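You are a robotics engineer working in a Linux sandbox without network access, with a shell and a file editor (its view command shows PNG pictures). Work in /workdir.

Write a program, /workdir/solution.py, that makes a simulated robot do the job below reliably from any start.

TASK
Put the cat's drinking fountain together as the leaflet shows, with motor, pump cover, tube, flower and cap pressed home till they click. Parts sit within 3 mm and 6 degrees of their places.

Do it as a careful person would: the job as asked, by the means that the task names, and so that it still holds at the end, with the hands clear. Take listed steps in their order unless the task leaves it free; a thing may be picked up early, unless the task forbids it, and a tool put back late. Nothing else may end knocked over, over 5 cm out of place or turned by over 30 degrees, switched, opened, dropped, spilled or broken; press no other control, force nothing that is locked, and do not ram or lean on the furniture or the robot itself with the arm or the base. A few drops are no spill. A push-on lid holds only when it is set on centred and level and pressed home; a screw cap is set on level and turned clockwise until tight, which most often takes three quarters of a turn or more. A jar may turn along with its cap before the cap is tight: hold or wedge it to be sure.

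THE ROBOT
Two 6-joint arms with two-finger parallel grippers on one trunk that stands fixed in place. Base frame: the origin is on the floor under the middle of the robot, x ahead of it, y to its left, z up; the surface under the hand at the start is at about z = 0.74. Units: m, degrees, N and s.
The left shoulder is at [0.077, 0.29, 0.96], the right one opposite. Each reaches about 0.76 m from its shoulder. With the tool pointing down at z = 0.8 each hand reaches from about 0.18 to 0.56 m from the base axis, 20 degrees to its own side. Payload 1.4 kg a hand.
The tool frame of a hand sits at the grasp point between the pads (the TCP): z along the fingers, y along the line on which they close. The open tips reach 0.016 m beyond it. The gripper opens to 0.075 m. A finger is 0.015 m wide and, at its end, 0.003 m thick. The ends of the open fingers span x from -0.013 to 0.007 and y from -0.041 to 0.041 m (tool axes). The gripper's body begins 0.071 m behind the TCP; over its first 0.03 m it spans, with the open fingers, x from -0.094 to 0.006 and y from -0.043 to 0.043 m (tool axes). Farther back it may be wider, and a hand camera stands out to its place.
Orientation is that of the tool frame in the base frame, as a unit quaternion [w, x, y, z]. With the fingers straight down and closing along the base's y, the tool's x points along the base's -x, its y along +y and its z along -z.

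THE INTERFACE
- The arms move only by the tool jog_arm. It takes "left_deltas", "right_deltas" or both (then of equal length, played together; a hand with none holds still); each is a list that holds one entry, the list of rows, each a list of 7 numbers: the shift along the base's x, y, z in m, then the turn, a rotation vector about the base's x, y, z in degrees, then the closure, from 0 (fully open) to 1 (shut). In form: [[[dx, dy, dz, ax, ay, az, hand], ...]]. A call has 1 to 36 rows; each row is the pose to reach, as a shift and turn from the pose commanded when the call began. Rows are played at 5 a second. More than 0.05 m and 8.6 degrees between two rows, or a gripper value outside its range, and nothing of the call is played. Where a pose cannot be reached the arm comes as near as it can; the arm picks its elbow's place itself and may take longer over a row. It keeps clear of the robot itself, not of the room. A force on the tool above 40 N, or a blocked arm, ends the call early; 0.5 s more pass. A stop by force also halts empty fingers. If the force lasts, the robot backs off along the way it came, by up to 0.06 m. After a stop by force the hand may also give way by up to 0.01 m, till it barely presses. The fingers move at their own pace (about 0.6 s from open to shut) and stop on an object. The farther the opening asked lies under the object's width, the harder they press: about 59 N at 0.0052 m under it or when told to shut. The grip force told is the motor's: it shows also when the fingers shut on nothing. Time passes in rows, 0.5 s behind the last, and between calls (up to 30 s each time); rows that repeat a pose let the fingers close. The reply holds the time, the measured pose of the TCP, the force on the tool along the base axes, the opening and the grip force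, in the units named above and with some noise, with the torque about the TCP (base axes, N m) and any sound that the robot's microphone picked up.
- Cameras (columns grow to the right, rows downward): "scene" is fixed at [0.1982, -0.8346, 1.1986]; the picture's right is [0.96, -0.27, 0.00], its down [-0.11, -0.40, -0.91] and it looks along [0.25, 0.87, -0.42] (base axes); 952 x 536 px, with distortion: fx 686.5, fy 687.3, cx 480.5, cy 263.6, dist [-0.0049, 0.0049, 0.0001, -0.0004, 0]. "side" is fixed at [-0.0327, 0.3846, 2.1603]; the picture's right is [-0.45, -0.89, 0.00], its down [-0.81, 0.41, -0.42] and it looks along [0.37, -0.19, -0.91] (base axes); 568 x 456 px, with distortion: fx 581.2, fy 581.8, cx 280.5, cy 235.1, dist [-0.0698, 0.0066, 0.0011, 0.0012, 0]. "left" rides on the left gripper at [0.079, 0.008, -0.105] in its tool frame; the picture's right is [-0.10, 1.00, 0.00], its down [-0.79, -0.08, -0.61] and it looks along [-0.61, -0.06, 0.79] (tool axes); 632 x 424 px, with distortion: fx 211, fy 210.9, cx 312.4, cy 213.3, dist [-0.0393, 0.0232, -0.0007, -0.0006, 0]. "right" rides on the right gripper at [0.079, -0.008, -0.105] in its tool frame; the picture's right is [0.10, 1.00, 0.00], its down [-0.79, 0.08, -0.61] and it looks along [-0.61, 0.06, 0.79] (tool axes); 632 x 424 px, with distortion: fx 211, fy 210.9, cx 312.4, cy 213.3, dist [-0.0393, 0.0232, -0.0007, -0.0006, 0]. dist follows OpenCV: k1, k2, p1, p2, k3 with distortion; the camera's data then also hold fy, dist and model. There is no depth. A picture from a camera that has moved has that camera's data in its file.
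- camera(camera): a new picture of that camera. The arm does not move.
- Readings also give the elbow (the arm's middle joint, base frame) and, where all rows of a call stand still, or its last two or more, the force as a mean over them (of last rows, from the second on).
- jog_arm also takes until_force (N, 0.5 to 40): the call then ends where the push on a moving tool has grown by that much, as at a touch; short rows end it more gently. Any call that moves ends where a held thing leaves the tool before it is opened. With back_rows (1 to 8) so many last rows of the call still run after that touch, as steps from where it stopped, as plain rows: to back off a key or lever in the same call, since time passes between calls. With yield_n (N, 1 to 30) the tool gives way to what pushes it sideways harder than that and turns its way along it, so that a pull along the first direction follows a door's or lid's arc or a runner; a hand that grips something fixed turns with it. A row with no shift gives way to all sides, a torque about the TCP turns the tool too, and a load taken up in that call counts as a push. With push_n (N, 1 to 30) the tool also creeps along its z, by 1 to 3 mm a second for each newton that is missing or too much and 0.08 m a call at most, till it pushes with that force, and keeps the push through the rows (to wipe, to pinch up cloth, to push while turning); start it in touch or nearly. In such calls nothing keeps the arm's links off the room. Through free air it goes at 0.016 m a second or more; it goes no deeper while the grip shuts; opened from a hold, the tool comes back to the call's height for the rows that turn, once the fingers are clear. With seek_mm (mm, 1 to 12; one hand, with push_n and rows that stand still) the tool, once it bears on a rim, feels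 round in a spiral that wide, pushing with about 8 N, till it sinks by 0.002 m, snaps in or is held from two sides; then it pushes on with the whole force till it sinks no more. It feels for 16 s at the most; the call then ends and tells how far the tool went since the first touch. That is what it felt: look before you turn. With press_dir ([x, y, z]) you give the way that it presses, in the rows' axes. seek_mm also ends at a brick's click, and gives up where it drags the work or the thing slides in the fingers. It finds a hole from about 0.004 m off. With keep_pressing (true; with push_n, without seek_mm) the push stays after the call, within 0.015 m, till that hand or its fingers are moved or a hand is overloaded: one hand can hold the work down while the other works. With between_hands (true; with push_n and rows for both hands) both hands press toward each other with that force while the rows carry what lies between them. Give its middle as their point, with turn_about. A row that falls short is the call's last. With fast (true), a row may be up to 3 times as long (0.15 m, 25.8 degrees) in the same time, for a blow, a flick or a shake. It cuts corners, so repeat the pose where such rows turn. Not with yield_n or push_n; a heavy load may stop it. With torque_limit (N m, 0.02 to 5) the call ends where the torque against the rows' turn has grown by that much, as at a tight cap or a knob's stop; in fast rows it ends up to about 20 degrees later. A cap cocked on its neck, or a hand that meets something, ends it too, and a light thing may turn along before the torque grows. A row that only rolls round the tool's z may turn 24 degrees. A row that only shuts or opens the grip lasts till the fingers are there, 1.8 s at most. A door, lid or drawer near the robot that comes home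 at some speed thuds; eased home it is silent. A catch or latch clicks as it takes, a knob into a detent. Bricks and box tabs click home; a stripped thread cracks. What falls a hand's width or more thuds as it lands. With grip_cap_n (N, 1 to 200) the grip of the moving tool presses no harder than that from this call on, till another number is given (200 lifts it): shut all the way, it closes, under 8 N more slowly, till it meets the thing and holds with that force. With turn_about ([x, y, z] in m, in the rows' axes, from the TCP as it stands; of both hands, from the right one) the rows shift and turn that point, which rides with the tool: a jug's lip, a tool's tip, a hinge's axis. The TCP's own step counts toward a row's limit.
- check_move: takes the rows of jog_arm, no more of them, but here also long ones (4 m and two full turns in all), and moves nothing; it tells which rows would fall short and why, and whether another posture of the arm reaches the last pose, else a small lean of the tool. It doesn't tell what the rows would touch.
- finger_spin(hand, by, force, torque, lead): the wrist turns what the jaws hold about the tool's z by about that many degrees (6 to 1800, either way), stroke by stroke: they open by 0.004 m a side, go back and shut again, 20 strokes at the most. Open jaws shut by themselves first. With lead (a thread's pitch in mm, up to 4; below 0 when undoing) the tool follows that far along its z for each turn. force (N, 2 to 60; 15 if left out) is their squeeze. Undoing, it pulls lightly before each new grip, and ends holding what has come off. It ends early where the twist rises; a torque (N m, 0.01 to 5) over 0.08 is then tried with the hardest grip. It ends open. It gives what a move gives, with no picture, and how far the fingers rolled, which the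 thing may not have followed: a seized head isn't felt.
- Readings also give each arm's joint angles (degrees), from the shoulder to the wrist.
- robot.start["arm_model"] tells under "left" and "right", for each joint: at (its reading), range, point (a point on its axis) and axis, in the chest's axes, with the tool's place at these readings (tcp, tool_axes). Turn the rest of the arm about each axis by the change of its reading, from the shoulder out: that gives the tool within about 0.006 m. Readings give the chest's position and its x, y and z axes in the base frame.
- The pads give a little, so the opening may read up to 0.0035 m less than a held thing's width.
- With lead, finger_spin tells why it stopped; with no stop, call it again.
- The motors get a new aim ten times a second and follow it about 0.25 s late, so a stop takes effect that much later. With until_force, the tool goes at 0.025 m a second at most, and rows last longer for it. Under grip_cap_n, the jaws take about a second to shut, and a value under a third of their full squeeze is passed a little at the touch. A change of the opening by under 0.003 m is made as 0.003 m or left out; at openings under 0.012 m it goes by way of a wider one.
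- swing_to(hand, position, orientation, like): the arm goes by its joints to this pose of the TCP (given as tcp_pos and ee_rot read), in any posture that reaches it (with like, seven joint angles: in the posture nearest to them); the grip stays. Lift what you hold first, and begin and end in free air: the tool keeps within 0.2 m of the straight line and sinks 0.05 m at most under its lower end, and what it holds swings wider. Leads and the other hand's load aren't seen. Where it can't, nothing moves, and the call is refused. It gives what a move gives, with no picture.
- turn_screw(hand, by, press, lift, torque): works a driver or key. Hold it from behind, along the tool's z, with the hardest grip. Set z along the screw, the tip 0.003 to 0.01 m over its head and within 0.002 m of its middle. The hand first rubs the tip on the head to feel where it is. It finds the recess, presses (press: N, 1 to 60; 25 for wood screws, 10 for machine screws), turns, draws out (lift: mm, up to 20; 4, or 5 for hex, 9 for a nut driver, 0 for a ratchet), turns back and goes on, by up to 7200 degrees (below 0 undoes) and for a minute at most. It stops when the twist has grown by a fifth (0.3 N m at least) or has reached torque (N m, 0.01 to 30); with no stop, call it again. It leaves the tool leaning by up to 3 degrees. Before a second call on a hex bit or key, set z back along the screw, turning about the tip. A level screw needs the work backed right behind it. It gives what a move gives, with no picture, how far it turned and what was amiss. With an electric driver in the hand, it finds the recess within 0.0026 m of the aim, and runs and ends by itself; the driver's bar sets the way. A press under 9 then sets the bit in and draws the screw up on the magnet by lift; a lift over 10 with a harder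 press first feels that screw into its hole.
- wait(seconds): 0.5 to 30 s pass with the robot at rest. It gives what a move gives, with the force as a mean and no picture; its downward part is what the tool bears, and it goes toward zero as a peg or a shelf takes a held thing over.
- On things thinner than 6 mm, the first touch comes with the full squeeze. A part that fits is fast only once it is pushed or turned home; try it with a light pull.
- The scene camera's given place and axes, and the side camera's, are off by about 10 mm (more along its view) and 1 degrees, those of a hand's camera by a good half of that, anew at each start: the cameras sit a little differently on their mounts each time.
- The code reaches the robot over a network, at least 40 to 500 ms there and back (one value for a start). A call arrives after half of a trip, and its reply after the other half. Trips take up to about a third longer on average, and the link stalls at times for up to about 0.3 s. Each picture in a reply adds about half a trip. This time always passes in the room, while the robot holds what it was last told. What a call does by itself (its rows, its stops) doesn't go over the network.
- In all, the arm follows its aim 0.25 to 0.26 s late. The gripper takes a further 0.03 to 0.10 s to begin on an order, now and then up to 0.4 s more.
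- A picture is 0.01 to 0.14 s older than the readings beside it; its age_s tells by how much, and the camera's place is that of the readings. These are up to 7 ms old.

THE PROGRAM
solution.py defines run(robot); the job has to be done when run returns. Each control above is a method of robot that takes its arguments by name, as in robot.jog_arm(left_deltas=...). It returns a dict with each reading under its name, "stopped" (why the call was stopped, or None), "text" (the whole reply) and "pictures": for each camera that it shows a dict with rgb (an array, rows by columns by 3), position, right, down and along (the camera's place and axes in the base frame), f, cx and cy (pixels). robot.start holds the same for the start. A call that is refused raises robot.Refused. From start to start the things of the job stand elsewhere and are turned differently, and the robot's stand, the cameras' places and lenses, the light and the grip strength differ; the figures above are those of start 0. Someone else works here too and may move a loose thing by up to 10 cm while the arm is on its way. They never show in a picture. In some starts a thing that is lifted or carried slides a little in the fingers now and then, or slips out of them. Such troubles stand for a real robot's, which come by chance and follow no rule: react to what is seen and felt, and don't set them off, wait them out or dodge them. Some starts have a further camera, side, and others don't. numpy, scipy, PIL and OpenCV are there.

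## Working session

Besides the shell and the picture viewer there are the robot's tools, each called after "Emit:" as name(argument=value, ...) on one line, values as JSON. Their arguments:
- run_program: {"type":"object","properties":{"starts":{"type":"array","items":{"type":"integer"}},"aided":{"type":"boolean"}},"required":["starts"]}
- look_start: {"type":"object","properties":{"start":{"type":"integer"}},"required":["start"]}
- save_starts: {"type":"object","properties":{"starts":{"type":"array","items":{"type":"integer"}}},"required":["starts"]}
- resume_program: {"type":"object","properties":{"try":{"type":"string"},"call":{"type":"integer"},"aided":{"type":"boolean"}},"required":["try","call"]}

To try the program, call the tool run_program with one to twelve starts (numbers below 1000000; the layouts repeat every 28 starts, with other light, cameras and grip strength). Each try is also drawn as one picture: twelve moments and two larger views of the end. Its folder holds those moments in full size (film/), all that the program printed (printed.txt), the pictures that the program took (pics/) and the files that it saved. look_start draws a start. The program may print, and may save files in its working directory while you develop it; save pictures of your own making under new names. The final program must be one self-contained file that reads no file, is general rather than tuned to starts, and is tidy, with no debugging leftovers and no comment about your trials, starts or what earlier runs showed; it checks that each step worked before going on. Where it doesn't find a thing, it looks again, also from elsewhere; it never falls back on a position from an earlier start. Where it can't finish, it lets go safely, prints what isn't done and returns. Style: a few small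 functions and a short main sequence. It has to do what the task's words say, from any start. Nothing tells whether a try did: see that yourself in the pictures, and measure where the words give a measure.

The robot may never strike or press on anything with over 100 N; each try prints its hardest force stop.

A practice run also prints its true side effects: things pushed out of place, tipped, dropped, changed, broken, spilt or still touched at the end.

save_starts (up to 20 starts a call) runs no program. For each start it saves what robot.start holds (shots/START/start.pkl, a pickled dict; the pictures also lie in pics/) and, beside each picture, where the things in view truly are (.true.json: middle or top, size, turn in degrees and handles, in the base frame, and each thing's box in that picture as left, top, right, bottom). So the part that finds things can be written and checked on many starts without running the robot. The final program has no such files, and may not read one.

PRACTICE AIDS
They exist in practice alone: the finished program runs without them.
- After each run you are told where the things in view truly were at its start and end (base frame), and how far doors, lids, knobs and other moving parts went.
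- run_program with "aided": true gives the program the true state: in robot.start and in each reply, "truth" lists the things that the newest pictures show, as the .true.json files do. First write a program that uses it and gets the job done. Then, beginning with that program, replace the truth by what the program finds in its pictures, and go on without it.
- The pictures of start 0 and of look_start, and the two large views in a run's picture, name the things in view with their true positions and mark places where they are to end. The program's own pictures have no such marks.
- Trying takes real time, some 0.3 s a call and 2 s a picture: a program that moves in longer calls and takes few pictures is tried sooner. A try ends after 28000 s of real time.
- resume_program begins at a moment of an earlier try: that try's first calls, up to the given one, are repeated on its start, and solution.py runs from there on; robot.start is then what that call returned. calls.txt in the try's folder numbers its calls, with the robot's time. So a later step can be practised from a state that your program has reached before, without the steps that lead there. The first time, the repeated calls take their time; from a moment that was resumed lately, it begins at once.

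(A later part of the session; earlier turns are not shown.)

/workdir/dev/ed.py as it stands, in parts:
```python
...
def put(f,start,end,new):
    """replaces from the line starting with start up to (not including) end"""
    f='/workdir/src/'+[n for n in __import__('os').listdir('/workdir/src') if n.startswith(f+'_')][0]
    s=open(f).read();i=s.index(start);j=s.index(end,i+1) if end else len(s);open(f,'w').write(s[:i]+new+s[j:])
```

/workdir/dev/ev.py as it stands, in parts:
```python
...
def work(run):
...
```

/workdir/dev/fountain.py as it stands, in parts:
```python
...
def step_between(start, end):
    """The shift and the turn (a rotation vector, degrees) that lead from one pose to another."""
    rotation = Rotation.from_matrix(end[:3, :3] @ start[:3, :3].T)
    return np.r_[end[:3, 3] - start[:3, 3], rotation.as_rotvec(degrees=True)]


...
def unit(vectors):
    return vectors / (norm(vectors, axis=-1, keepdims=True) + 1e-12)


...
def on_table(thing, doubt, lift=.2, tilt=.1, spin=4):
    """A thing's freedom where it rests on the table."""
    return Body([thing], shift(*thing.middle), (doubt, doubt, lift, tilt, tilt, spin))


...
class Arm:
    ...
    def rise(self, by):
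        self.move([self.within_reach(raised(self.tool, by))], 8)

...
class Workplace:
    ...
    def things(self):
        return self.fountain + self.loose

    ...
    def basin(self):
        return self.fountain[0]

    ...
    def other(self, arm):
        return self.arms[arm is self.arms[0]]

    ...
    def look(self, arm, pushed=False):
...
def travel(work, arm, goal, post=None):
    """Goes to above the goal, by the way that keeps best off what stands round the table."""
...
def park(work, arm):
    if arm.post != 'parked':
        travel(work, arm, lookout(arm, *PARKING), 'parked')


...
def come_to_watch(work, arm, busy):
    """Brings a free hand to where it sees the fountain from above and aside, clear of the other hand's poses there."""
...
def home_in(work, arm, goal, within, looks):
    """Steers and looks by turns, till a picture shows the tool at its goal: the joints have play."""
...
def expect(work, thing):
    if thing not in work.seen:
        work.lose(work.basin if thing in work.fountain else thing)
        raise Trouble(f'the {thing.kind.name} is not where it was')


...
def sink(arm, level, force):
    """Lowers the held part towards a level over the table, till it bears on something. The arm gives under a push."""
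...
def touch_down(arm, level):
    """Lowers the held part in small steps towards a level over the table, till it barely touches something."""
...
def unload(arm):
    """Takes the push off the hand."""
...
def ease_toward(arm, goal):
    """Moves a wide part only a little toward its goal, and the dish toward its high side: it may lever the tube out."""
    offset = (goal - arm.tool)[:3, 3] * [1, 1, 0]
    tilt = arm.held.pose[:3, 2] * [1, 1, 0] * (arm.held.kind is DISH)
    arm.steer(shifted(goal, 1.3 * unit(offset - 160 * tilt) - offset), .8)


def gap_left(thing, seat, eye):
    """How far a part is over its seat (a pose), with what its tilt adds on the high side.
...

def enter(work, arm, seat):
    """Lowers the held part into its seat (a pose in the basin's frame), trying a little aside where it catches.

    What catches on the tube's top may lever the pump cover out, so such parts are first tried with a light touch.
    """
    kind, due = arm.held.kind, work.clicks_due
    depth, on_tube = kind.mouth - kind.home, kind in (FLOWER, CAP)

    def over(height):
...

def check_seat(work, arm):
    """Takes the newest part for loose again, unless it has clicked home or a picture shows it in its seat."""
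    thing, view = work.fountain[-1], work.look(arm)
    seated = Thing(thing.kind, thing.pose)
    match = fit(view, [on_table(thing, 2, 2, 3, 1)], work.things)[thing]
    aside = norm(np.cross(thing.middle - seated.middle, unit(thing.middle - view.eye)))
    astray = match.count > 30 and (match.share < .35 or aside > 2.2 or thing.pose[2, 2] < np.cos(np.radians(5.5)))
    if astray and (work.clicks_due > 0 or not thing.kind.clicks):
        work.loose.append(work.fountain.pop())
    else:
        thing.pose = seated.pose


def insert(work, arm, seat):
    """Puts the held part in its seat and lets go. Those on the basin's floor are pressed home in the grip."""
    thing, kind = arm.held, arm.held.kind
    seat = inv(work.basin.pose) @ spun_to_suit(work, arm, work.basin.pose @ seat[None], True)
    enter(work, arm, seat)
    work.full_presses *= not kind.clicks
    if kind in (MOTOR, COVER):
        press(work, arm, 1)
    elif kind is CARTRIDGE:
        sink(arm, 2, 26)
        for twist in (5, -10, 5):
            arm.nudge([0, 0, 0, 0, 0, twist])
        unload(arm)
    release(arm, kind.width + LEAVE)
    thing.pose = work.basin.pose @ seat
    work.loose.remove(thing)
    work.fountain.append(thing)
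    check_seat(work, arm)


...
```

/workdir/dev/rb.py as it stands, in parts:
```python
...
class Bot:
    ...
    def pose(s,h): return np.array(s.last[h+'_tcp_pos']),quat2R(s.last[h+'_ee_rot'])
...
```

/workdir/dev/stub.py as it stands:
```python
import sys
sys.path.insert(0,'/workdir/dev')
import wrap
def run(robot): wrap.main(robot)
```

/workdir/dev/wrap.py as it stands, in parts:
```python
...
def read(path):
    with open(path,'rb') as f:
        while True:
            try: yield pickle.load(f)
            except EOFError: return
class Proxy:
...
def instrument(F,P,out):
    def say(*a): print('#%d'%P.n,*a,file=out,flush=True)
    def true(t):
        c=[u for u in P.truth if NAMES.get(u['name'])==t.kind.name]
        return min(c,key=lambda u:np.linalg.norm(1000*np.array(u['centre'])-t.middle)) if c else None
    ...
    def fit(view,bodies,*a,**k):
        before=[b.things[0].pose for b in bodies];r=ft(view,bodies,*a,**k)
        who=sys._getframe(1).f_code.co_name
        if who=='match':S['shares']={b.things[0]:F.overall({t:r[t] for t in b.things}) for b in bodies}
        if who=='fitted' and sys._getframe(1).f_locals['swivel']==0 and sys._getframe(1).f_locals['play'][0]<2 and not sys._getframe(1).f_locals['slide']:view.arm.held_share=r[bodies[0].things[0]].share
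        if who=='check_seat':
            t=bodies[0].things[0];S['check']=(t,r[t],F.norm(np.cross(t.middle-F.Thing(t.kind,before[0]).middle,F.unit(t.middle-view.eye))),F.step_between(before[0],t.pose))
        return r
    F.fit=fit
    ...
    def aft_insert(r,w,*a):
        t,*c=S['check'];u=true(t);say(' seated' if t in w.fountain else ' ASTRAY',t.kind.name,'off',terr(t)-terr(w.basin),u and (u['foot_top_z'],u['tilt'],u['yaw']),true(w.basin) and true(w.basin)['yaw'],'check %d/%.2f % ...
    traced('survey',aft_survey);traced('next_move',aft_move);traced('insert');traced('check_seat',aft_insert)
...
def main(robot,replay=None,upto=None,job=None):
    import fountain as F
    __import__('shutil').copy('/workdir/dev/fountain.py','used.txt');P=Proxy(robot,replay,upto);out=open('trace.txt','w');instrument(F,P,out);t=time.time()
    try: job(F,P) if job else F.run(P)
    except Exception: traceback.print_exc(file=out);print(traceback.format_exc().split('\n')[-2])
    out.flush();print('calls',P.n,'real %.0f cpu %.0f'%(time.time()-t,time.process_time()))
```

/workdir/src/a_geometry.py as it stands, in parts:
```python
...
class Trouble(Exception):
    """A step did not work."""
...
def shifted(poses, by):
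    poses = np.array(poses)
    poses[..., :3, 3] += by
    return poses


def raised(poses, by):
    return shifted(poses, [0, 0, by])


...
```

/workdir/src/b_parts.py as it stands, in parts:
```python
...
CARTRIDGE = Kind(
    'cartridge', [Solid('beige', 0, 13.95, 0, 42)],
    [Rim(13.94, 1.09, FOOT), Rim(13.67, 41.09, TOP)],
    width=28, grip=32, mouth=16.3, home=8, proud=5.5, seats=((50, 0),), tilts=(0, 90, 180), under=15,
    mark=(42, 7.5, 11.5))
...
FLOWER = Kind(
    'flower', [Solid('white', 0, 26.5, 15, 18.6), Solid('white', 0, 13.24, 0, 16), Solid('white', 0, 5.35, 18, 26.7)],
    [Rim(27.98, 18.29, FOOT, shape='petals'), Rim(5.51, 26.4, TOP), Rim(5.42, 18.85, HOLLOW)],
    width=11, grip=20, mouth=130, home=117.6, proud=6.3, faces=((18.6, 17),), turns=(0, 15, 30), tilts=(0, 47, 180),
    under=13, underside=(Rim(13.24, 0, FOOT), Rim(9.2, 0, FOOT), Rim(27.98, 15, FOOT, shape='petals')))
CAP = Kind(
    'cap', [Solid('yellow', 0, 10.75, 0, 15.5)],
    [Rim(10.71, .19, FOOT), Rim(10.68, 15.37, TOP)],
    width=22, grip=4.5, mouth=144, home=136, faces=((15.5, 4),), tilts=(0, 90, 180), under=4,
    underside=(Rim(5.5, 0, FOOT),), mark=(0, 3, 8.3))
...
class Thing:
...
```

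```bash
cd /workdir/dev; grep -h " seated " ../runs/03[4-9]*/trace.txt | sed -E 's/^#[0-9]+ +seated (.*) off.*check ([0-9]+)\/([0-9.]+) ([0-9.]+).*/\1,\2,\3,\4/' | python -c "
import sys,collections,numpy as np
D=collections.defaultdict(list)
for l in sys.stdin:
    k,*r=l.strip().split(',');D[k].append(list(map(float,r)))
for k,v in D.items():
    v=np.array(v);print(k,len(v),'count',np.percentile(v[:,0],[0,10,50,100]),'share',np.percentile(v[v[:,0]>30,1],[0,10,50]) if (v[:,0]>30).any() else '','aside',np.percentile(v[v[:,0]>30,2],[50,90,100]) if (v[:,0]>30).any() else '')
"; cat ed.py exp.py; cat pre.py; head -5 ../runs/039_start150/calls.txt; sed -n '905,915p' ../runs/039_start150/calls.txt | cut -c1-120
```

```text
motor 28 count [ 99. 104. 114. 121.] share [0.6   0.667 0.75 ] aside [0.35 0.63 1.1 ]
rotor 28 count [70. 70. 90. 91.] share [0.63  0.767 0.94 ] aside [0.4 0.7 0.8]
pump cover 28 count [108.  113.7 118.  144. ] share [0.71  0.744 0.83 ] aside [0.4 0.7 0.9]
sleeve 28 count [ 93.  137.6 143.5 152. ] share [0.58  0.674 0.8  ] aside [0.4 0.8 1.1]
tube 54 count [117. 144. 167. 169.] share [0.78  0.883 0.94 ] aside [0.4 0.9 1.8]
cartridge 27 count [ 0.  3. 26. 57.] share [0.86  0.908 0.95 ] aside [1.  1.6 1.9]
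float 27 count [ 0.  0.  4. 33.] share [0.88  0.883 0.895] aside [0.4  0.56 0.6 ]
filter holder 27 count [ 977.  1010.8 1076.  1192. ] share [0.76  0.866 0.91 ] aside [0.  0.1 0.1]
filter 108 count [ 59. 105. 111. 121.] share [0.5   0.617 0.87 ] aside [0.5 0.9 1.2]
dish 26 count [427.  455.5 473.5 544. ] share [0.66  0.685 0.75 ] aside [0.1 0.3 0.5]
flower 51 count [60. 63. 67. 70.] share [0.8  0.83 0.92] aside [0.8 1.3 1.5]
cap 70 count [36.  37.8 40.  55. ] share [0.77 0.8  0.9 ] aside [0.6  1.11 1.6 ]
def sub(f,a,b,all=False):
    f='/workdir/src/'+[n for n in __import__('os').listdir('/workdir/src') if n.startswith(f+'_')][0]
    s=open(f).read();assert a in s,(f,a);assert all or s.count(a)==1,(f,a,s.count(a));open(f,'w').write(s.replace(a,b))
def put(f,start,end,new):
    """replaces from the line starting with start up to (not including) end"""
    f='/workdir/src/'+[n for n in __import__('os').listdir('/workdir/src') if n.startswith(f+'_')][0]
    s=open(f).read();i=s.index(start);j=s.index(end,i+1) if end else len(s);open(f,'w').write(s[:i]+new+s[j:])
# practice only: turns parts over after the survey, to see and to try how the program rights them
import numpy as np,os
def tip(F,work,thing,tilts,final):
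    gf=F.grasps_for
    st,of=F.stations,F.opening_for;kind=thing.kind
    F.stations=lambda w,t,g,b:F.raised(F.free_places(w,t,g,tilts),8)
    try:
        for _ in range(3):
            m=F.next_move(work,thing,False)
            if m is None:raise F.Trouble('no way to tip')
            F.pick(work,m.arm,thing,m.grasp);last=abs(m.place[2,2]-thing.pose[2,2])>.3
            if last and kind in(F.FLOWER,F.COVER,F.ROTOR):F.opening_for=lambda *a:75
            F.put_down(work,m.arm,m.place[None])
            if last:return
    finally:F.stations,F.opening_for=st,of
def upset(F,work,kind,stages):
    thing=min((t for t in work.loose if t.kind is kind),key=lambda t:work.nearest(t.middle).distance(t.middle))
    try:
        for tilts in stages:tip(F,work,thing,tilts,tilts is stages[-1])
    except F.Trouble as e:
        print('upset',kind.name,e);F.free_hands(work)
    return thing
def photos(F,work,thing):
    arm=work.nearest(thing.middle);lean=np.clip((arm.distance(thing.middle)-400)/8,0,25)
    for roll,back,h in((-50,25,830),(50,25,830),(0,0,820),(0,30,940)):
        try:
            F.go(work,arm,F.shift(*thing.middle[:2],755)@F.pointing(arm.heading(thing.middle),lean)@F.turn('z',roll)@F.shift(back,0,755-h));arm.set_fingers(75)
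            work.match(arm.view())
        except F.Trouble as e:print('photo',e)
SIDE,OVER=(78,90),(160,180)
def gather(F,P):
    work=F.Workplace(P);F.survey(work);F.search(work)
    plan=[(F.CAP,[SIDE]),(F.CAP,[OVER]),(F.MOTOR,[SIDE]),(F.MOTOR,[OVER]),(F.COVER,[SIDE]),(F.COVER,[(130,145,170)]),(F.FILTER,[SIDE]),(F.FLOWER,[(50,70)]),(F.FLOWER,[(110,130)]),(F.ROTOR,[(60,74)]),(F.ROTOR,[(165,180)]),(F.CARTRIDGE,[SIDE]),(F.SLEEVE,[SIDE]),(F.FLOAT,[SIDE])]
    for kind,stages in plan:
        if kind in [t.kind for t in work.loose]:photos(F,work,upset(F,work,kind,stages))
    for v in F.tour(work,F.product(work.arms,F.SECOND_TOUR)):pass
def stock(F,work):
    F.free_hands(work);F.search(work)
    for t in [t for t in work.loose if t.doubtful]:F.examine(work,t)
def truth(F,P,kind):
    import wrap
    return [(u['tilt'],[round(1000*x) for x in u['centre']]) for u in P.truth if wrap.NAMES.get(u['name'])==kind.name and (u['tilt']>3 or kind is not F.FILTER)]
def righting(F,P):
    work=F.Workplace(P);F.survey(work);F.search(work);n=int(os.getcwd().split('start')[-1])
    A=[(F.CAP,[SIDE,OVER]),(F.MOTOR,[SIDE,OVER]),(F.COVER,[SIDE,(130,145,170)]),(F.FILTER,[SIDE,OVER]),(F.ROTOR,[(60,74)])]
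    B=[(F.CARTRIDGE,[SIDE,OVER]),(F.FLOWER,[(50,70)]),(F.SLEEVE,[SIDE]),(F.FLOAT,[SIDE]),(F.ROTOR,[(60,74),(165,180)]),(F.FLOWER,[(50,70),(110,130)])]
    A=[(F.FLOWER,[(84,92)]),(F.TUBE,[(0,)]),(F.ROTOR,[(74,),(150,165,180)]),(F.FLOWER,[(84,92),(130,150,170)])];B=A[::-1]
    for kind,stages in (A,B)[n%2]:
        try:
            for tilts in stages:
                stock(F,work)
                if kind not in [t.kind for t in work.loose]:break
                thing=min((t for t in work.loose if t.kind is kind),key=lambda t:work.nearest(t.middle).distance(t.middle)-1000*(t.tilt>0))
                try:tip(F,work,thing,tilts,0)
                except F.Trouble as e:print('upset',kind.name,e);F.free_hands(work)
                if thing in work.loose:work.lose(thing)
        except F.Trouble as e:print('prep',e)
        said=[];n0=P.n
        for k in range(12):
            try:
                stock(F,work)
                if not said:said.append('true %s'%truth(F,P,kind))
                bad=[t for t in work.loose if t.kind.tumbles and t.tilt]
                said.append('%s'%[t.tilt for t in bad])
                if not bad:break
                F.carry(work,bad[0])
            except F.Trouble as e:said.append(str(e))
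        print(kind.name,'#%d-%d'%(n0,P.n),*said,'=>',truth(F,P,kind),[k.name for k in work.missing()])
        if work.missing():break
# pre-flight: the wrapper and the program on a logged run, as far as its calls stay the same
import lab,wrap,os,sys
os.makedirs('/tmp/pre',exist_ok=True);os.chdir('/tmp/pre')
try:wrap.main(None,'/workdir/runs/%s/log.pkl'%sys.argv[1],int(sys.argv[2]))
except wrap.End as e:print('end',e)
print(open('trace.txt').read()[-400:])
1 6.1 s jog_arm
2 11.9 s jog_arm
3 12.3 s camera
4 17.0 s jog_arm
5 17.3 s camera
905 1712.4 s jog_arm
906 1714.0 s jog_arm
907 1714.3 s camera
908 1716.9 s jog_arm
909 1718.8 s jog_arm
910 1719.1 s camera
911 1729.4 s jog_arm
912 1730.4 s jog_arm
913 1737.4 s jog_arm
914 1739.8 s jog_arm
915 1740.2 s camera
```

```bash
cd /workdir/dev; cat > /tmp/e1.py <<'E'
from ed import *
put('j','def check_seat','def insert','''def astray(work, view, thing):
    """Whether a picture shows enough of a part to tell that it is off its seat. It is then taken to be where shown."""
    seat, middle = thing.pose, thing.middle
    count, share = fit(view, [on_table(thing, 2, 2, 3, 1)], work.things)[thing]
    aside = norm(np.cross(thing.middle - middle, unit(thing.middle - view.eye)))
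    off = share < .35 or aside > 2.2 or thing.pose[2, 2] < np.cos(np.radians(5.5))
    thing.pose = seat
    if off := off and count > (30 if thing is work.fountain[-1] else 50):
        fit(view, [on_table(thing, 10 if share < .35 else 2, 3, 5, 1)], work.things)
    return off


def check_seat(work, arm):
    """Takes the newest part and its like for loose again, if they are astray and have not clicked home."""
    kind, view = work.fountain[-1].kind, work.look(arm)
    if work.clicks_due > 0 or not kind.clicks:
        for thing in [thing for thing in work.fountain if thing.kind is kind and astray(work, view, thing)]:
            work.fountain.remove(thing)
            work.loose.insert(0, thing)


''')
E
PYTHONPATH=.:$PYTHONPATH python /tmp/e1.py
python - <<'E'
s=open('wrap.py').read()
s=s.replace("""        if who=='check_seat':
            t=bodies[0].things[0];S['check']=(t,r[t],F.norm(np.cross(t.middle-F.Thing(t.kind,before[0]).middle,F.unit(t.middle-view.eye))),F.step_between(before[0],t.pose))
""","""        if who=='astray':
            t=bodies[0].things[0];S.setdefault('check',[]).append((t,r[t],F.norm(np.cross(t.middle-F.Thing(t.kind,before[0]).middle,F.unit(t.middle-view.eye))),F.step_between(before[0],t.pose)))
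""")
s=s.replace("""        t,*c=S['check'];u=true(t);say(""","""      for t,*c in S.pop('check',[]):
        u=true(t);say(""")
open('wrap.py','w').write(s)
E
grep -n "aft_insert" -A3 wrap.py | head; python -c "import lab"; python lint.py; grep -n "def tilt" -B1 -A12 ../src/b_parts.py; grep -n "#9[01][0-9] " ../runs/039_start150/trace.txt | cut -c1-150 | tail -32
```

```text
107:    def aft_insert(r,w,*a):
108-      for t,*c in S.pop('check',[]):
109-        u=true(t);say(' seated' if t in w.fountain else ' ASTRAY',t.kind.name,'off',terr(t)-terr(w.basin),u and (u['foot_top_z'],u['tilt'],u['yaw']),true(w.basin) and true(w.basin)['yaw'],'check %d/%.2f %.1f'%(*c[0],c[1]),c[2],'due',w.clicks_due)
110:    traced('survey',aft_survey);traced('next_move',aft_move);traced('insert');traced('check_seat',aft_insert)
111-    traced('examine',lambda r,w,t:say(' examined',t.kind.name,t.tilt,'true',true(t) and true(t)['tilt'],terr(t)));traced('search')
112-    for n in('touch_down','pick','put_down','slide_basin','enter','sink','press','come_to_watch','release','let_go','drag','press_on','rescue','check_seated','fetch','clear'):traced(n)
113-    return S
unused ['_', '__init__', 'run']
undefined []
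long function rim_points 30
long function fit 46
long function next_move 33
long function enter 40
local edges {'eye'}
long function match 29
2083 lines; [0, 0, 0, 0]
147-    @property
148:    def tilt(self):
149-        return min(self.kind.tilts, key=lambda tilt: abs(np.cos(np.radians(tilt)) - self.pose[2, 2]))
150-
151-    @property
152-    def lying(self):
153-        return 0 < self.tilt < 180
154-
155-    @property
156-    def upturned(self):
157-        return self.tilt > 120
158-
159-    def edges(self, eye):
160-        """Its edges, in its own frame, for an eye there: points, directions along and outward, sides."""
1112:#900    jog l sink [553.2  79.  829.7] lag [ 1.8 -0.3 -0.4] F -0.1 w 40.3 relerr [ 0.2 -0.2  0.1] foot 64.7/64 tilt 0.7/1
1113:#901    jog l sink [553.9  78.4 828.6] lag [ 1.1  0.3 -1.8] F -0.2 w 40.3 relerr [ 0.5 -0.6  0.2] foot 63.6/64 tilt 0.7/1
1114:#902    jog l sink [554.6  78.5 826.6] lag [ 0.4  0.2 -2.3] F -0.0 w 40.3 relerr [-0.2 -0.7  1.2] foot 61.6/62 tilt 0.7/1
1115:#903    jog l sink [554.1  78.  826.1] lag [ 0.9  0.7 -4.3] F 3.9 w 40.3 relerr [ 0.3 -0.2  1.7] foot 61.1/62 tilt 0.6/1
1116:#904    jog l sink [554.4  78.5 825.3] lag [ 0.6  0.2 -6. ] F 8.8 w 40.0 relerr [ 1.  -0.7  1.5] foot 60.3/62 tilt 0.7/0
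1117:#905    jog l unload [554.2  78.8 826.6] lag [-1.5  2.  -4.1] F 2.8 w 40.0 relerr [ 0.2 -0.1  1.2] foot 61.6/62 tilt 0.5/0
1118:#906    jog l unload [554.9  79.2 826.4] lag [ 0.1 -0.5 -1.5] F 0.8 w 40.0 relerr [ 0.5 -1.5  1.4] foot 61.4/62 tilt 0.5/0
1119:#907   look l corr [-0.1 -0.2  0.3 -0.   0.1 -0. ] held 0.71 relerr [ 0.8 -1.2  1. ] foot 61.8/62 tilt 0.6/0 basi 1036/61
1120:#907 RELEASE left 52
1121:#908    jog l set_fingers [554.7  79.  827. ] lag [ 0.1 -0.4 -1.8] F -0.1 w 52.2 relerr [ 0.8 -1.1  0.7] foot 62.1/62 tilt 0.6/0
1122:#909    jog l release [554.6  78.1 847.5] lag [ 0.2  0.5 -0.6] F -0.5 w 52.2 
1123:#909 CHECK_SEAT  left
1124:#910   look l corr [ 0.2  0.2 -0.7  0.   0.   0. ]   basi 1265/70
1125:#910  seated filter off [ 1.4 -1.6  0.6] ([0.802, 0.819], 0, -61.0) -98.0 check 111/0.59 0.8 [-0.6 -0.2 -1.2  1.8  2.8 -0. ] due 0
1126:#910 SEARCH 
1127:#910 NEXT_MOVE  dish[ 696.7 -311.5  757.1] None
1128:#910  plan right lean 40 r 630 joints [ -3.  70.  47.  23.  79. -17.] to [ 0.   0.  72.7] True
1129:#910 PICK  right dish[ 696.7 -311.5  757.1] [-6.8 -1.8 37.1]
1130:#912    jog l travel [302.8 413.5 970.3] lag [ 2.1  1.1 -0.9] F 0.5 w 52.2 
1131:#913    jog r travel [ 687.9 -313.   810.1] lag [ 2.1 -0.4  1. ] F 0.3 w 57.5 
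1132:#914    jog r set_fingers [ 688.6 -313.7  809. ] lag [-0.7  0.7  1.1] F -0.1 w 45.5 
1133:#915   look r corr [-0.   0.2 -0.2  0.2  0.   0.1]   
1134:#916    jog r steer [ 690.4 -312.4  802.8] lag [-1.2 -0.3  0. ] F 0.1 w 45.5 
1135:#917   look r corr [ 0.2 -0.5 -0.1  0.  -0.2 -0. ]   
1136:#918    jog r steer [ 690.8 -313.9  778.3] lag [-2.4  0.9 -1.5] F 0.8 w 45.5 
1137:#919    jog r steer [ 688.3 -312.7  774.5] lag [-1.1  0.8  0.7] F 0.1 w 45.5 
```

```bash
cd /workdir/dev; cat same.py; head -30 ../src/a_geometry.py; cat > /tmp/e2.py <<'E'
from ed import *
put('j','def enter(','def astray','''def over_seat(work, arm, seat, height):
    """The tool's pose when the held part is so high over its seat (a pose in the basin's frame)."""
    return work.basin.pose @ raised(seat, height) @ inv(arm.grip)


def hover(work, arm, seat):
    """Brings the held part over its seat. Gives the shifts from there at which it is to be tried."""
    kind, over = arm.held.kind, partial(over_seat, work, arm, seat)
    if kind.square:
        heights = (0, kind.depth / 2, kind.depth + 15)
        come_to_watch(work, work.other(arm), np.array([over(height) for height in heights]))
    else:
        park(work, work.other(arm))
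    travel(work, arm, over(kind.depth + 15))
    sight = unit((work.look(arm).eye - arm.held.middle) * [1, 1, 0])
    home_in(work, arm, lambda: over(max(kind.depth + 12, 82 - kind.home)), 2, 3)
    expect(work, work.basin)
    return np.dot(ASIDE, [sight, np.cross([0, 0, 1], sight)])


def line_up(work, arm, seat, gap, aside):
    """Steers the held part to a little over the gap at which it has stopped, and aside while it is not yet in."""
    kind, over = arm.held.kind, partial(over_seat, work, arm, seat)
    with suppress(Blocked):
        if kind.square and gap < kind.depth - 20:
            ease_toward(arm, over(gap + 3))
        else:
            home_in(work, arm, lambda: shifted(over(gap + 3), aside * (kind.square or gap > kind.depth - 4)), .8, 8)


def enter(work, arm, seat):
    """Lowers the held part into its seat, trying a little aside where it catches.

    What catches on the tube's top may lever the pump cover out, so such parts are first tried with a light touch.
    """
    kind, due = arm.held.kind, work.clicks_due
    gap, on_tube = kind.depth + 1, kind in (FLOWER, CAP)
    for lightly, (attempt, aside) in product([True] * on_tube + [False], enumerate(hover(work, arm, seat))):
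        line_up(work, arm, seat, gap, aside)
        if lightly:
            touch_down(arm, kind.home)
        else:
            sink(arm, kind.home + kind.drop - 3 * kind.square, 13 if kind is CARTRIDGE else 6)
        unload(arm)
        eye = work.look(arm, pushed=True).eye
        gap, popped = gap_left(arm.held, work.basin.pose @ seat, eye), kind is FLOWER and work.clicks_due > due
        if gap - kind.drop < min(kind.depth - 2, kind.proud + .25 * attempt) and not popped:
            return
        clear_by = max(kind.depth + 1 - gap, 0) * on_tube
        arm.rise(clear_by + 4 + 3 * on_tube)
        gap += clear_by
        if popped:
            raise Trouble('a part under the flower has come loose')
    raise Trouble(f'the {kind.name} does not go into its seat')


''')
E
sed -n 1,75p ../src/b_parts.py
```

```text
# replays logged runs and tells whether the program would make the same calls
from lab import *
import wrap
from multiprocessing import Pool
def job(run):
    class P(wrap.Proxy):
        def __getattr__(s,name):
            def call(**kw):
                s.n+=1;e=next(s.old,None)
                if e is None or e[0]!=name or set(kw)!=set(e[1]):raise wrap.End('differs at %d'%s.n)
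                for k in kw:
                    if k.endswith('deltas') and (np.shape(kw[k])!=np.shape(e[1][k]) or abs(np.array(kw[k])-e[1][k]).max()>2e-4):raise wrap.End('rows differ at %d'%s.n)
                return e[2]
            return call
    p=P(None,'/workdir/runs/%s/log.pkl'%run,None,None)
    try:F.run(p)
    except wrap.End as e:return run,str(e)
    return run,'same',p.n
if __name__=='__main__':
    for r in Pool(2).imap(job,sys.argv[1:]):print(*r)
"""Put the cat's drinking fountain together, step by step as its leaflet shows.

The hand cameras find each part by colour and outline. The arms' readings are some millimetres
off, so every grasp and every insertion is aimed from pictures that show the part together with
the fingers or with its seat. Lengths are in millimetres and poses are 4 x 4 matrices.
"""
import re
from collections import namedtuple
from contextlib import suppress
from dataclasses import dataclass
from functools import cache
from itertools import product

import cv2
import numpy as np
from numpy.linalg import inv, norm
from scipy import ndimage
from scipy.optimize import least_squares
from scipy.spatial.distance import cdist
from scipy.spatial.transform import Rotation

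TABLE = 740.0


class Trouble(Exception):
    """A step did not work."""


class Blocked(Trouble):
    """A hand has met something on its way."""
# ---------------------------------------------------------------- the parts

# How a picture changes from inside an edge to outside it (brightness and two hues), on a rim's near and far side.
EITHER, DARKER, LIGHTER, WARMER = (0, 0, 0), (-1, 0, 0), (1, 0, 0), (-.2, 1, 1)
FOOT, TOP, RIDGE, HOLLOW = (EITHER, EITHER), (DARKER, EITHER), (DARKER, DARKER), (LIGHTER, LIGHTER)
# A solid is a ring or a square frame; a rim is an edge that shows in pictures, or a ring of so many dots.
Solid = namedtuple('Solid', 'colour inner outer low high x y square', defaults=(0, 0, False))
Rim = namedtuple('Rim', 'radius height sides x y shape dots', defaults=(0, 0, 'round', 0))


@dataclass(frozen=True, eq=False)
class Kind:
    name: str
    solids: list
    rims: list
    width: float = 0        # across the place where it is gripped
    grip: float = 0         # how far over its foot the fingertips stay
    mouth: float = 0        # height of its foot over the table when it meets its seat
    home: float = 0         # the same when it is home
    proud: float = 4.5      # how far over that it may seem to be once it has gone in
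    drop: float = 0         # how far over that it is let go, where the fingers have no room
    seats: tuple = ((0, 0),)
    faces: tuple = ()       # if it clicks home: the heights at which fingertips can press on it, with their opening
    turns: tuple = (0,)     # turns about the upright that colour alone does not tell apart
    tilts: tuple = (0,)     # how it rests on the table: as it is laid out, then as it may after a fall
    under: float = 0        # how far over the table the fingertips stay when it is upside down
    underside: tuple = ()   # rims that show only after a fall
    mark: tuple = ()        # the height of the end that has a dark ring, that ring's radius and a plain one's

    @property
    def radius(self):
        return max(solid.outer for solid in self.solids)

    @property
    def height(self):
        return max(solid.high for solid in self.solids)

    @property
    def steady(self):
        """By how many degrees it may lean and still be sure to settle on its foot."""
        return .4 * angle_of(max(solid.outer for solid in self.solids if solid.low == 0), self.height / 2)

    @property
    def tumbles(self):
        """Whether it may come to rest another way up than it is laid out and fitted."""
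        return self.tilts[0] == 0 and len(self.tilts) > 1

    @property
    def square(self):
        return self.solids[0].square

    @property
    def clicks(self):
        return bool(self.faces)


CORNERS = ((38, 38), (-38, 38), (-38, -38), (38, -38))
BASIN = Kind(
    'basin',
    [Solid('teal', 75.8, 79.5, 0, 69.5, square=True), Solid('teal', 0, 79.5, 0, 8, square=True),
     Solid('teal', 20.6, 24.5, 7, 14.3), Solid('teal', 14.9, 17.9, 7, 16.3, 50), Solid('teal', 0, 2.9, 7, 48, -50)],
    [Rim(79.5, 1.9, FOOT, shape='square'), Rim(77.42, 68.51, (LIGHTER, WARMER), shape='bead'),
     Rim(21.42, 12.76, HOLLOW), Rim(24.4, 14.62, RIDGE), Rim(24.43, 7.99, HOLLOW), Rim(19.96, 8.51, RIDGE),
     Rim(14.7, 16.7, HOLLOW, 50), Rim(17.91, 16.66, RIDGE, 50), Rim(17.21, 7.44, HOLLOW, 50),
     Rim(14.55, 8.11, RIDGE, 50), Rim(2.38, 49.41, RIDGE, -50)],
    width=4, grip=50, turns=(0, 90, 180, 270))
MOTOR = Kind(
    'motor', [Solid('black', 6.9, 19.78, 0, 24), Solid('black', 6.9, 16.5, 23, 30)],
    [Rim(19.53, .38, HOLLOW), Rim(19.83, 23.53, (EITHER, LIGHTER)), Rim(16.4, 28.96, (DARKER, LIGHTER)),
     Rim(6.83, 29.16, HOLLOW)],
    width=40, grip=12, mouth=14.5, home=8, faces=((29.5, 20),), tilts=(0, 90, 180), under=12, mark=(30, 4, 12))
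ROTOR = Kind(
    'rotor', [Solid('pale', 0, 11.34, 16.5, 29), Solid('black', 0, 6.04, 0, 17)],
    [Rim(6.02, .23, HOLLOW), Rim(11.48, 18.04, RIDGE), Rim(11.5, 28.74, RIDGE, shape='blades')],
    width=23, grip=20, mouth=38, home=20.5, turns=(0, 15, 30), tilts=(0, 74, 180), under=4)
```

```bash
cd /workdir/dev; cat >> /tmp/e2.py <<'E'
sub('a','from functools import cache','from functools import cache, partial')
sub('b','''    @property
    def steady(self):''','''    @property
    def depth(self):
        return self.mouth - self.home

    @property
    def steady(self):''')
E
PYTHONPATH=.:$PYTHONPATH python /tmp/e2.py; python -c "import lab"; python lint.py; timeout 560 env PYTHONPATH=.:$PYTHONPATH python same.py 039_start148 039_start150
```

```text
unused ['_', '__init__', 'run']
undefined []
long function rim_points 30
long function fit 46
long function next_move 33
local edges {'eye'}
long function match 29
2100 lines; [0, 0, 0, 0]
039_start148 same 834
039_start150 rows differ at 911
```

```bash
cd /workdir/dev; timeout 400 env PYTHONPATH=/workdir/dev:$PYTHONPATH python pre.py 038_start117 130 | tail -3; cat > ../solution.py <<'E'
import sys
sys.path.insert(0,'/workdir/dev')
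import wrap
def run(robot): wrap.main(robot,'/workdir/runs/039_start150/log.pkl',910)
E
```

```text
#130 PRESS  left 1
#131    jog l press [472.   44.1 778.8] lag [ 1.2 -0.9 -1.7] F 0.1 w 38.8 relerr [-0.2  0.5 -0.7] foot 9.5/9 tilt 0.3/0
```

Emit:
resume_program(try="039_start150", call=910, aided=true)

```text
start 150: the program ran to its end; ended at 2366 s after 365 calls; force stops 1, the hardest at 62 N; side effects: none; picture: runs/040_start150/film.png
truly, at the start (base frame, m): fountain basin middle [0.625, -0.003, 0.775], turned -97.0 degrees; pump rotor middle [0.485, 0.304, 0.754], turned 71.0 degrees; pump sleeve middle [0.681, 0.155, 0.756], turned 82.0 degrees; level float middle [0.473, 0.181, 0.749], turned 41.0 degrees; mineral cartridge middle [0.475, -0.359, 0.761], turned -180.0 degrees; filter holder middle [0.761, 0.337, 0.753], turned 84.0 degrees; carbon filter middle [0.565, -0.194, 0.748], turned -116.0 degrees; carbon filter middle [0.691, -0.182, 0.748], turned -97.0 degrees; carbon filter middle [0.475, -0.437, 0.748], turned -62.0 degrees; carbon filter middle [0.486, -0.018, 0.748], turned 179.0 degrees; drinking dish middle [0.696, -0.311, 0.757], turned 90.0 degrees; pump motor middle [0.535, 0.142, 0.755], turned 153.0 degrees; pump cover middle [0.583, 0.232, 0.757], turned 118.0 degrees; riser tube middle [0.559, 0.393, 0.752], turned 24.0 degrees; flower spout middle [0.543, -0.338, 0.753], turned -46.0 degrees; bubbler cap middle [0.451, -0.227, 0.748], turned -89.0 degrees
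truly, at the end (base frame, m): fountain basin middle [0.519, 0.043, 0.775], turned -98.0 degrees; pump sleeve middle [0.519, 0.043, 0.771], turned 51.0 degrees; level float middle [0.527, 0.092, 0.757], turned -40.0 degrees; mineral cartridge middle [0.513, -0.006, 0.769], turned -84.0 degrees; filter holder middle [0.52, 0.042, 0.813], turned -8.0 degrees; carbon filter middle [0.476, 0.01, 0.811], turned -96.0 degrees; carbon filter middle [0.489, 0.084, 0.811], turned -84.0 degrees; carbon filter middle [0.564, 0.073, 0.811], turned -60.0 degrees; carbon filter middle [0.552, -0.001, 0.811], turned -142.0 degrees; drinking dish middle [0.52, 0.042, 0.83], turned 172.0 degrees; pump motor middle [0.519, 0.043, 0.763], turned 116.0 degrees; pump cover middle [0.519, 0.043, 0.789], turned 81.0 degrees; riser tube middle [0.519, 0.043, 0.832], turned -158.0 degrees; flower spout middle [0.519, 0.043, 0.871], turned 0.0 degrees; bubbler cap middle [0.519, 0.043, 0.884], turned -66.0 degrees
Trying again: the left arm was stopped
Trying again: the left arm was stopped
The fountain is put together.
calls 1275 real 774 cpu 113
```

```bash
cd /workdir/dev; grep "TROUBLE\|LOSE\|ASTRAY\|examined\|LET_GO\|seated\|stopped" ../runs/040_start150/trace.txt | cut -c1-210 | tail -22; cp stub.py ../solution.py
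```

```text
#834 LOSE filter [456.  536.  748.4] true off [ 6.  -3.   0.6]
#843 LOSE filter [456.3 535.2 748.4] true off [ 5.7 -2.2 -0.4]
#850  examined filter 0 true 0 [ 3.8 -4.4 -0.4]
#865    jog l travel [515.9 201.9 827.5] lag [0. 0. 0.] F -0.8 w 12.6 relerr [ 13.9  51.6 -64.5] foot 64.3/0 tilt 3.7/0 stopped in row 19 (left hand): the held thing left the tool; the commanded pose is now the
#865 TROUBLE Trouble the left arm was stopped
#865 LET_GO  left
#866 LOSE filter [520.2 199.1 812.2] true off [ 22.8  47.9 -64.2]
#875 LOSE filter [534.  249.5 748.4] true off [ 9.  -2.5 -0.4]
#882  examined filter 0 true 0 [ 6.7 -2.4 -0.4]
#910  seated filter off [ 0.2 -1.2  0.2] ([0.802, 0.819], 0, -96.0) -98.0 check 108/0.71 0.7 [-0.8 -0.1 -0.4  0.8 -0.6 -0. ] due 0
#910  seated filter off [ 2.1 -2.5  2.7] ([0.801, 0.825], 8, -142.0) -98.0 check 67/0.49 1.4 [ 0.1 -0.7  1.4 -2.6 -0.5  0.1] due 0
#910  ASTRAY filter off [ 1.3 -1.2  0.9] ([0.807, 0.824], 0, -115.0) -98.0 check 135/0.18 2.9 [ 0.2 -2.2  2.1 -1.7  0.5  0. ] due 0
#910  ASTRAY filter off [ 1.3 -1.2  0.9] ([0.807, 0.824], 0, -115.0) -98.0 check 121/0.89 14.5 [17.2  8.9  4.2  0.2 -0.3  0. ] due 0
#910  seated filter off [ 1.4 -1.6  0.6] ([0.802, 0.819], 0, -61.0) -98.0 check 111/0.59 0.8 [-0.6 -0.2 -1.3  1.8  2.8 -0. ] due 0
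#940  seated filter off [ 0.1 -0.9  0.3] ([0.802, 0.819], 0, -96.0) -98.0 check 26/0.62 0.8 [-0.6 -0.2 -0.   0.3 -0.8  0. ] due 0
#940  seated filter off [ 1.9 -2.6  2.7] ([0.801, 0.825], 8, -142.0) -98.0 check 73/0.55 2.0 [-0.1 -1.1  1.7 -1.2 -0.3  0. ] due 0
#940  seated filter off [ 1.6 -1.8  0.5] ([0.802, 0.819], 0, -61.0) -98.0 check 43/0.40 2.1 [-1.  -1.7  0.2  1.3 -0.1  0. ] due 0
#940  seated filter off [ 1.8 -2.1  0.1] ([0.802, 0.819], 0, -84.0) -98.0 check 108/0.78 0.4 [ 0.4 -0.3 -0.  -0.1 -0.  -0. ] due 0
#1044  seated dish off [ 2.2 -1.7 -0.4] ([0.813, 0.848], 0, 172.0) -98.0 check 538/0.69 0.5 [ 0.5  0.1 -0.2  0.   0.2  0.2] due 1
#1072  seated dish off [ 1.  -0.6 -0.4] ([0.813, 0.848], 0, 172.0) -98.0 check 513/0.70 0.4 [ 0.2 -0.1 -0.2 -1.2 -0.1 -0.3] due 0
#1186  seated flower off [0.  0.8 0.8] ([0.859, 0.886], 0, 0.0) -98.0 check 69/0.86 1.4 [-0.6  1.1  0.5 -0.2  0.2  0.1] due 1
#1249  seated cap off [0.1 0.8 1. ] ([0.877, 0.893], 0, -67.0) -98.0 check 55/0.88 1.7 [ 0.7  2.1  0.6  1.4 -1.2  0. ] due 1
```

```bash
cd /workdir; rm -rf src_bak10; cp -r src src_bak10; cat solution.py; df -h /workdir /tmp | tail -2; du -sh runs
```

```text
import sys
sys.path.insert(0,'/workdir/dev')
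import wrap
def run(robot): wrap.main(robot)
/dev/vda        252G   40G   43G  49% /
/dev/vda        252G   40G   43G  49% /
31G	runs
```

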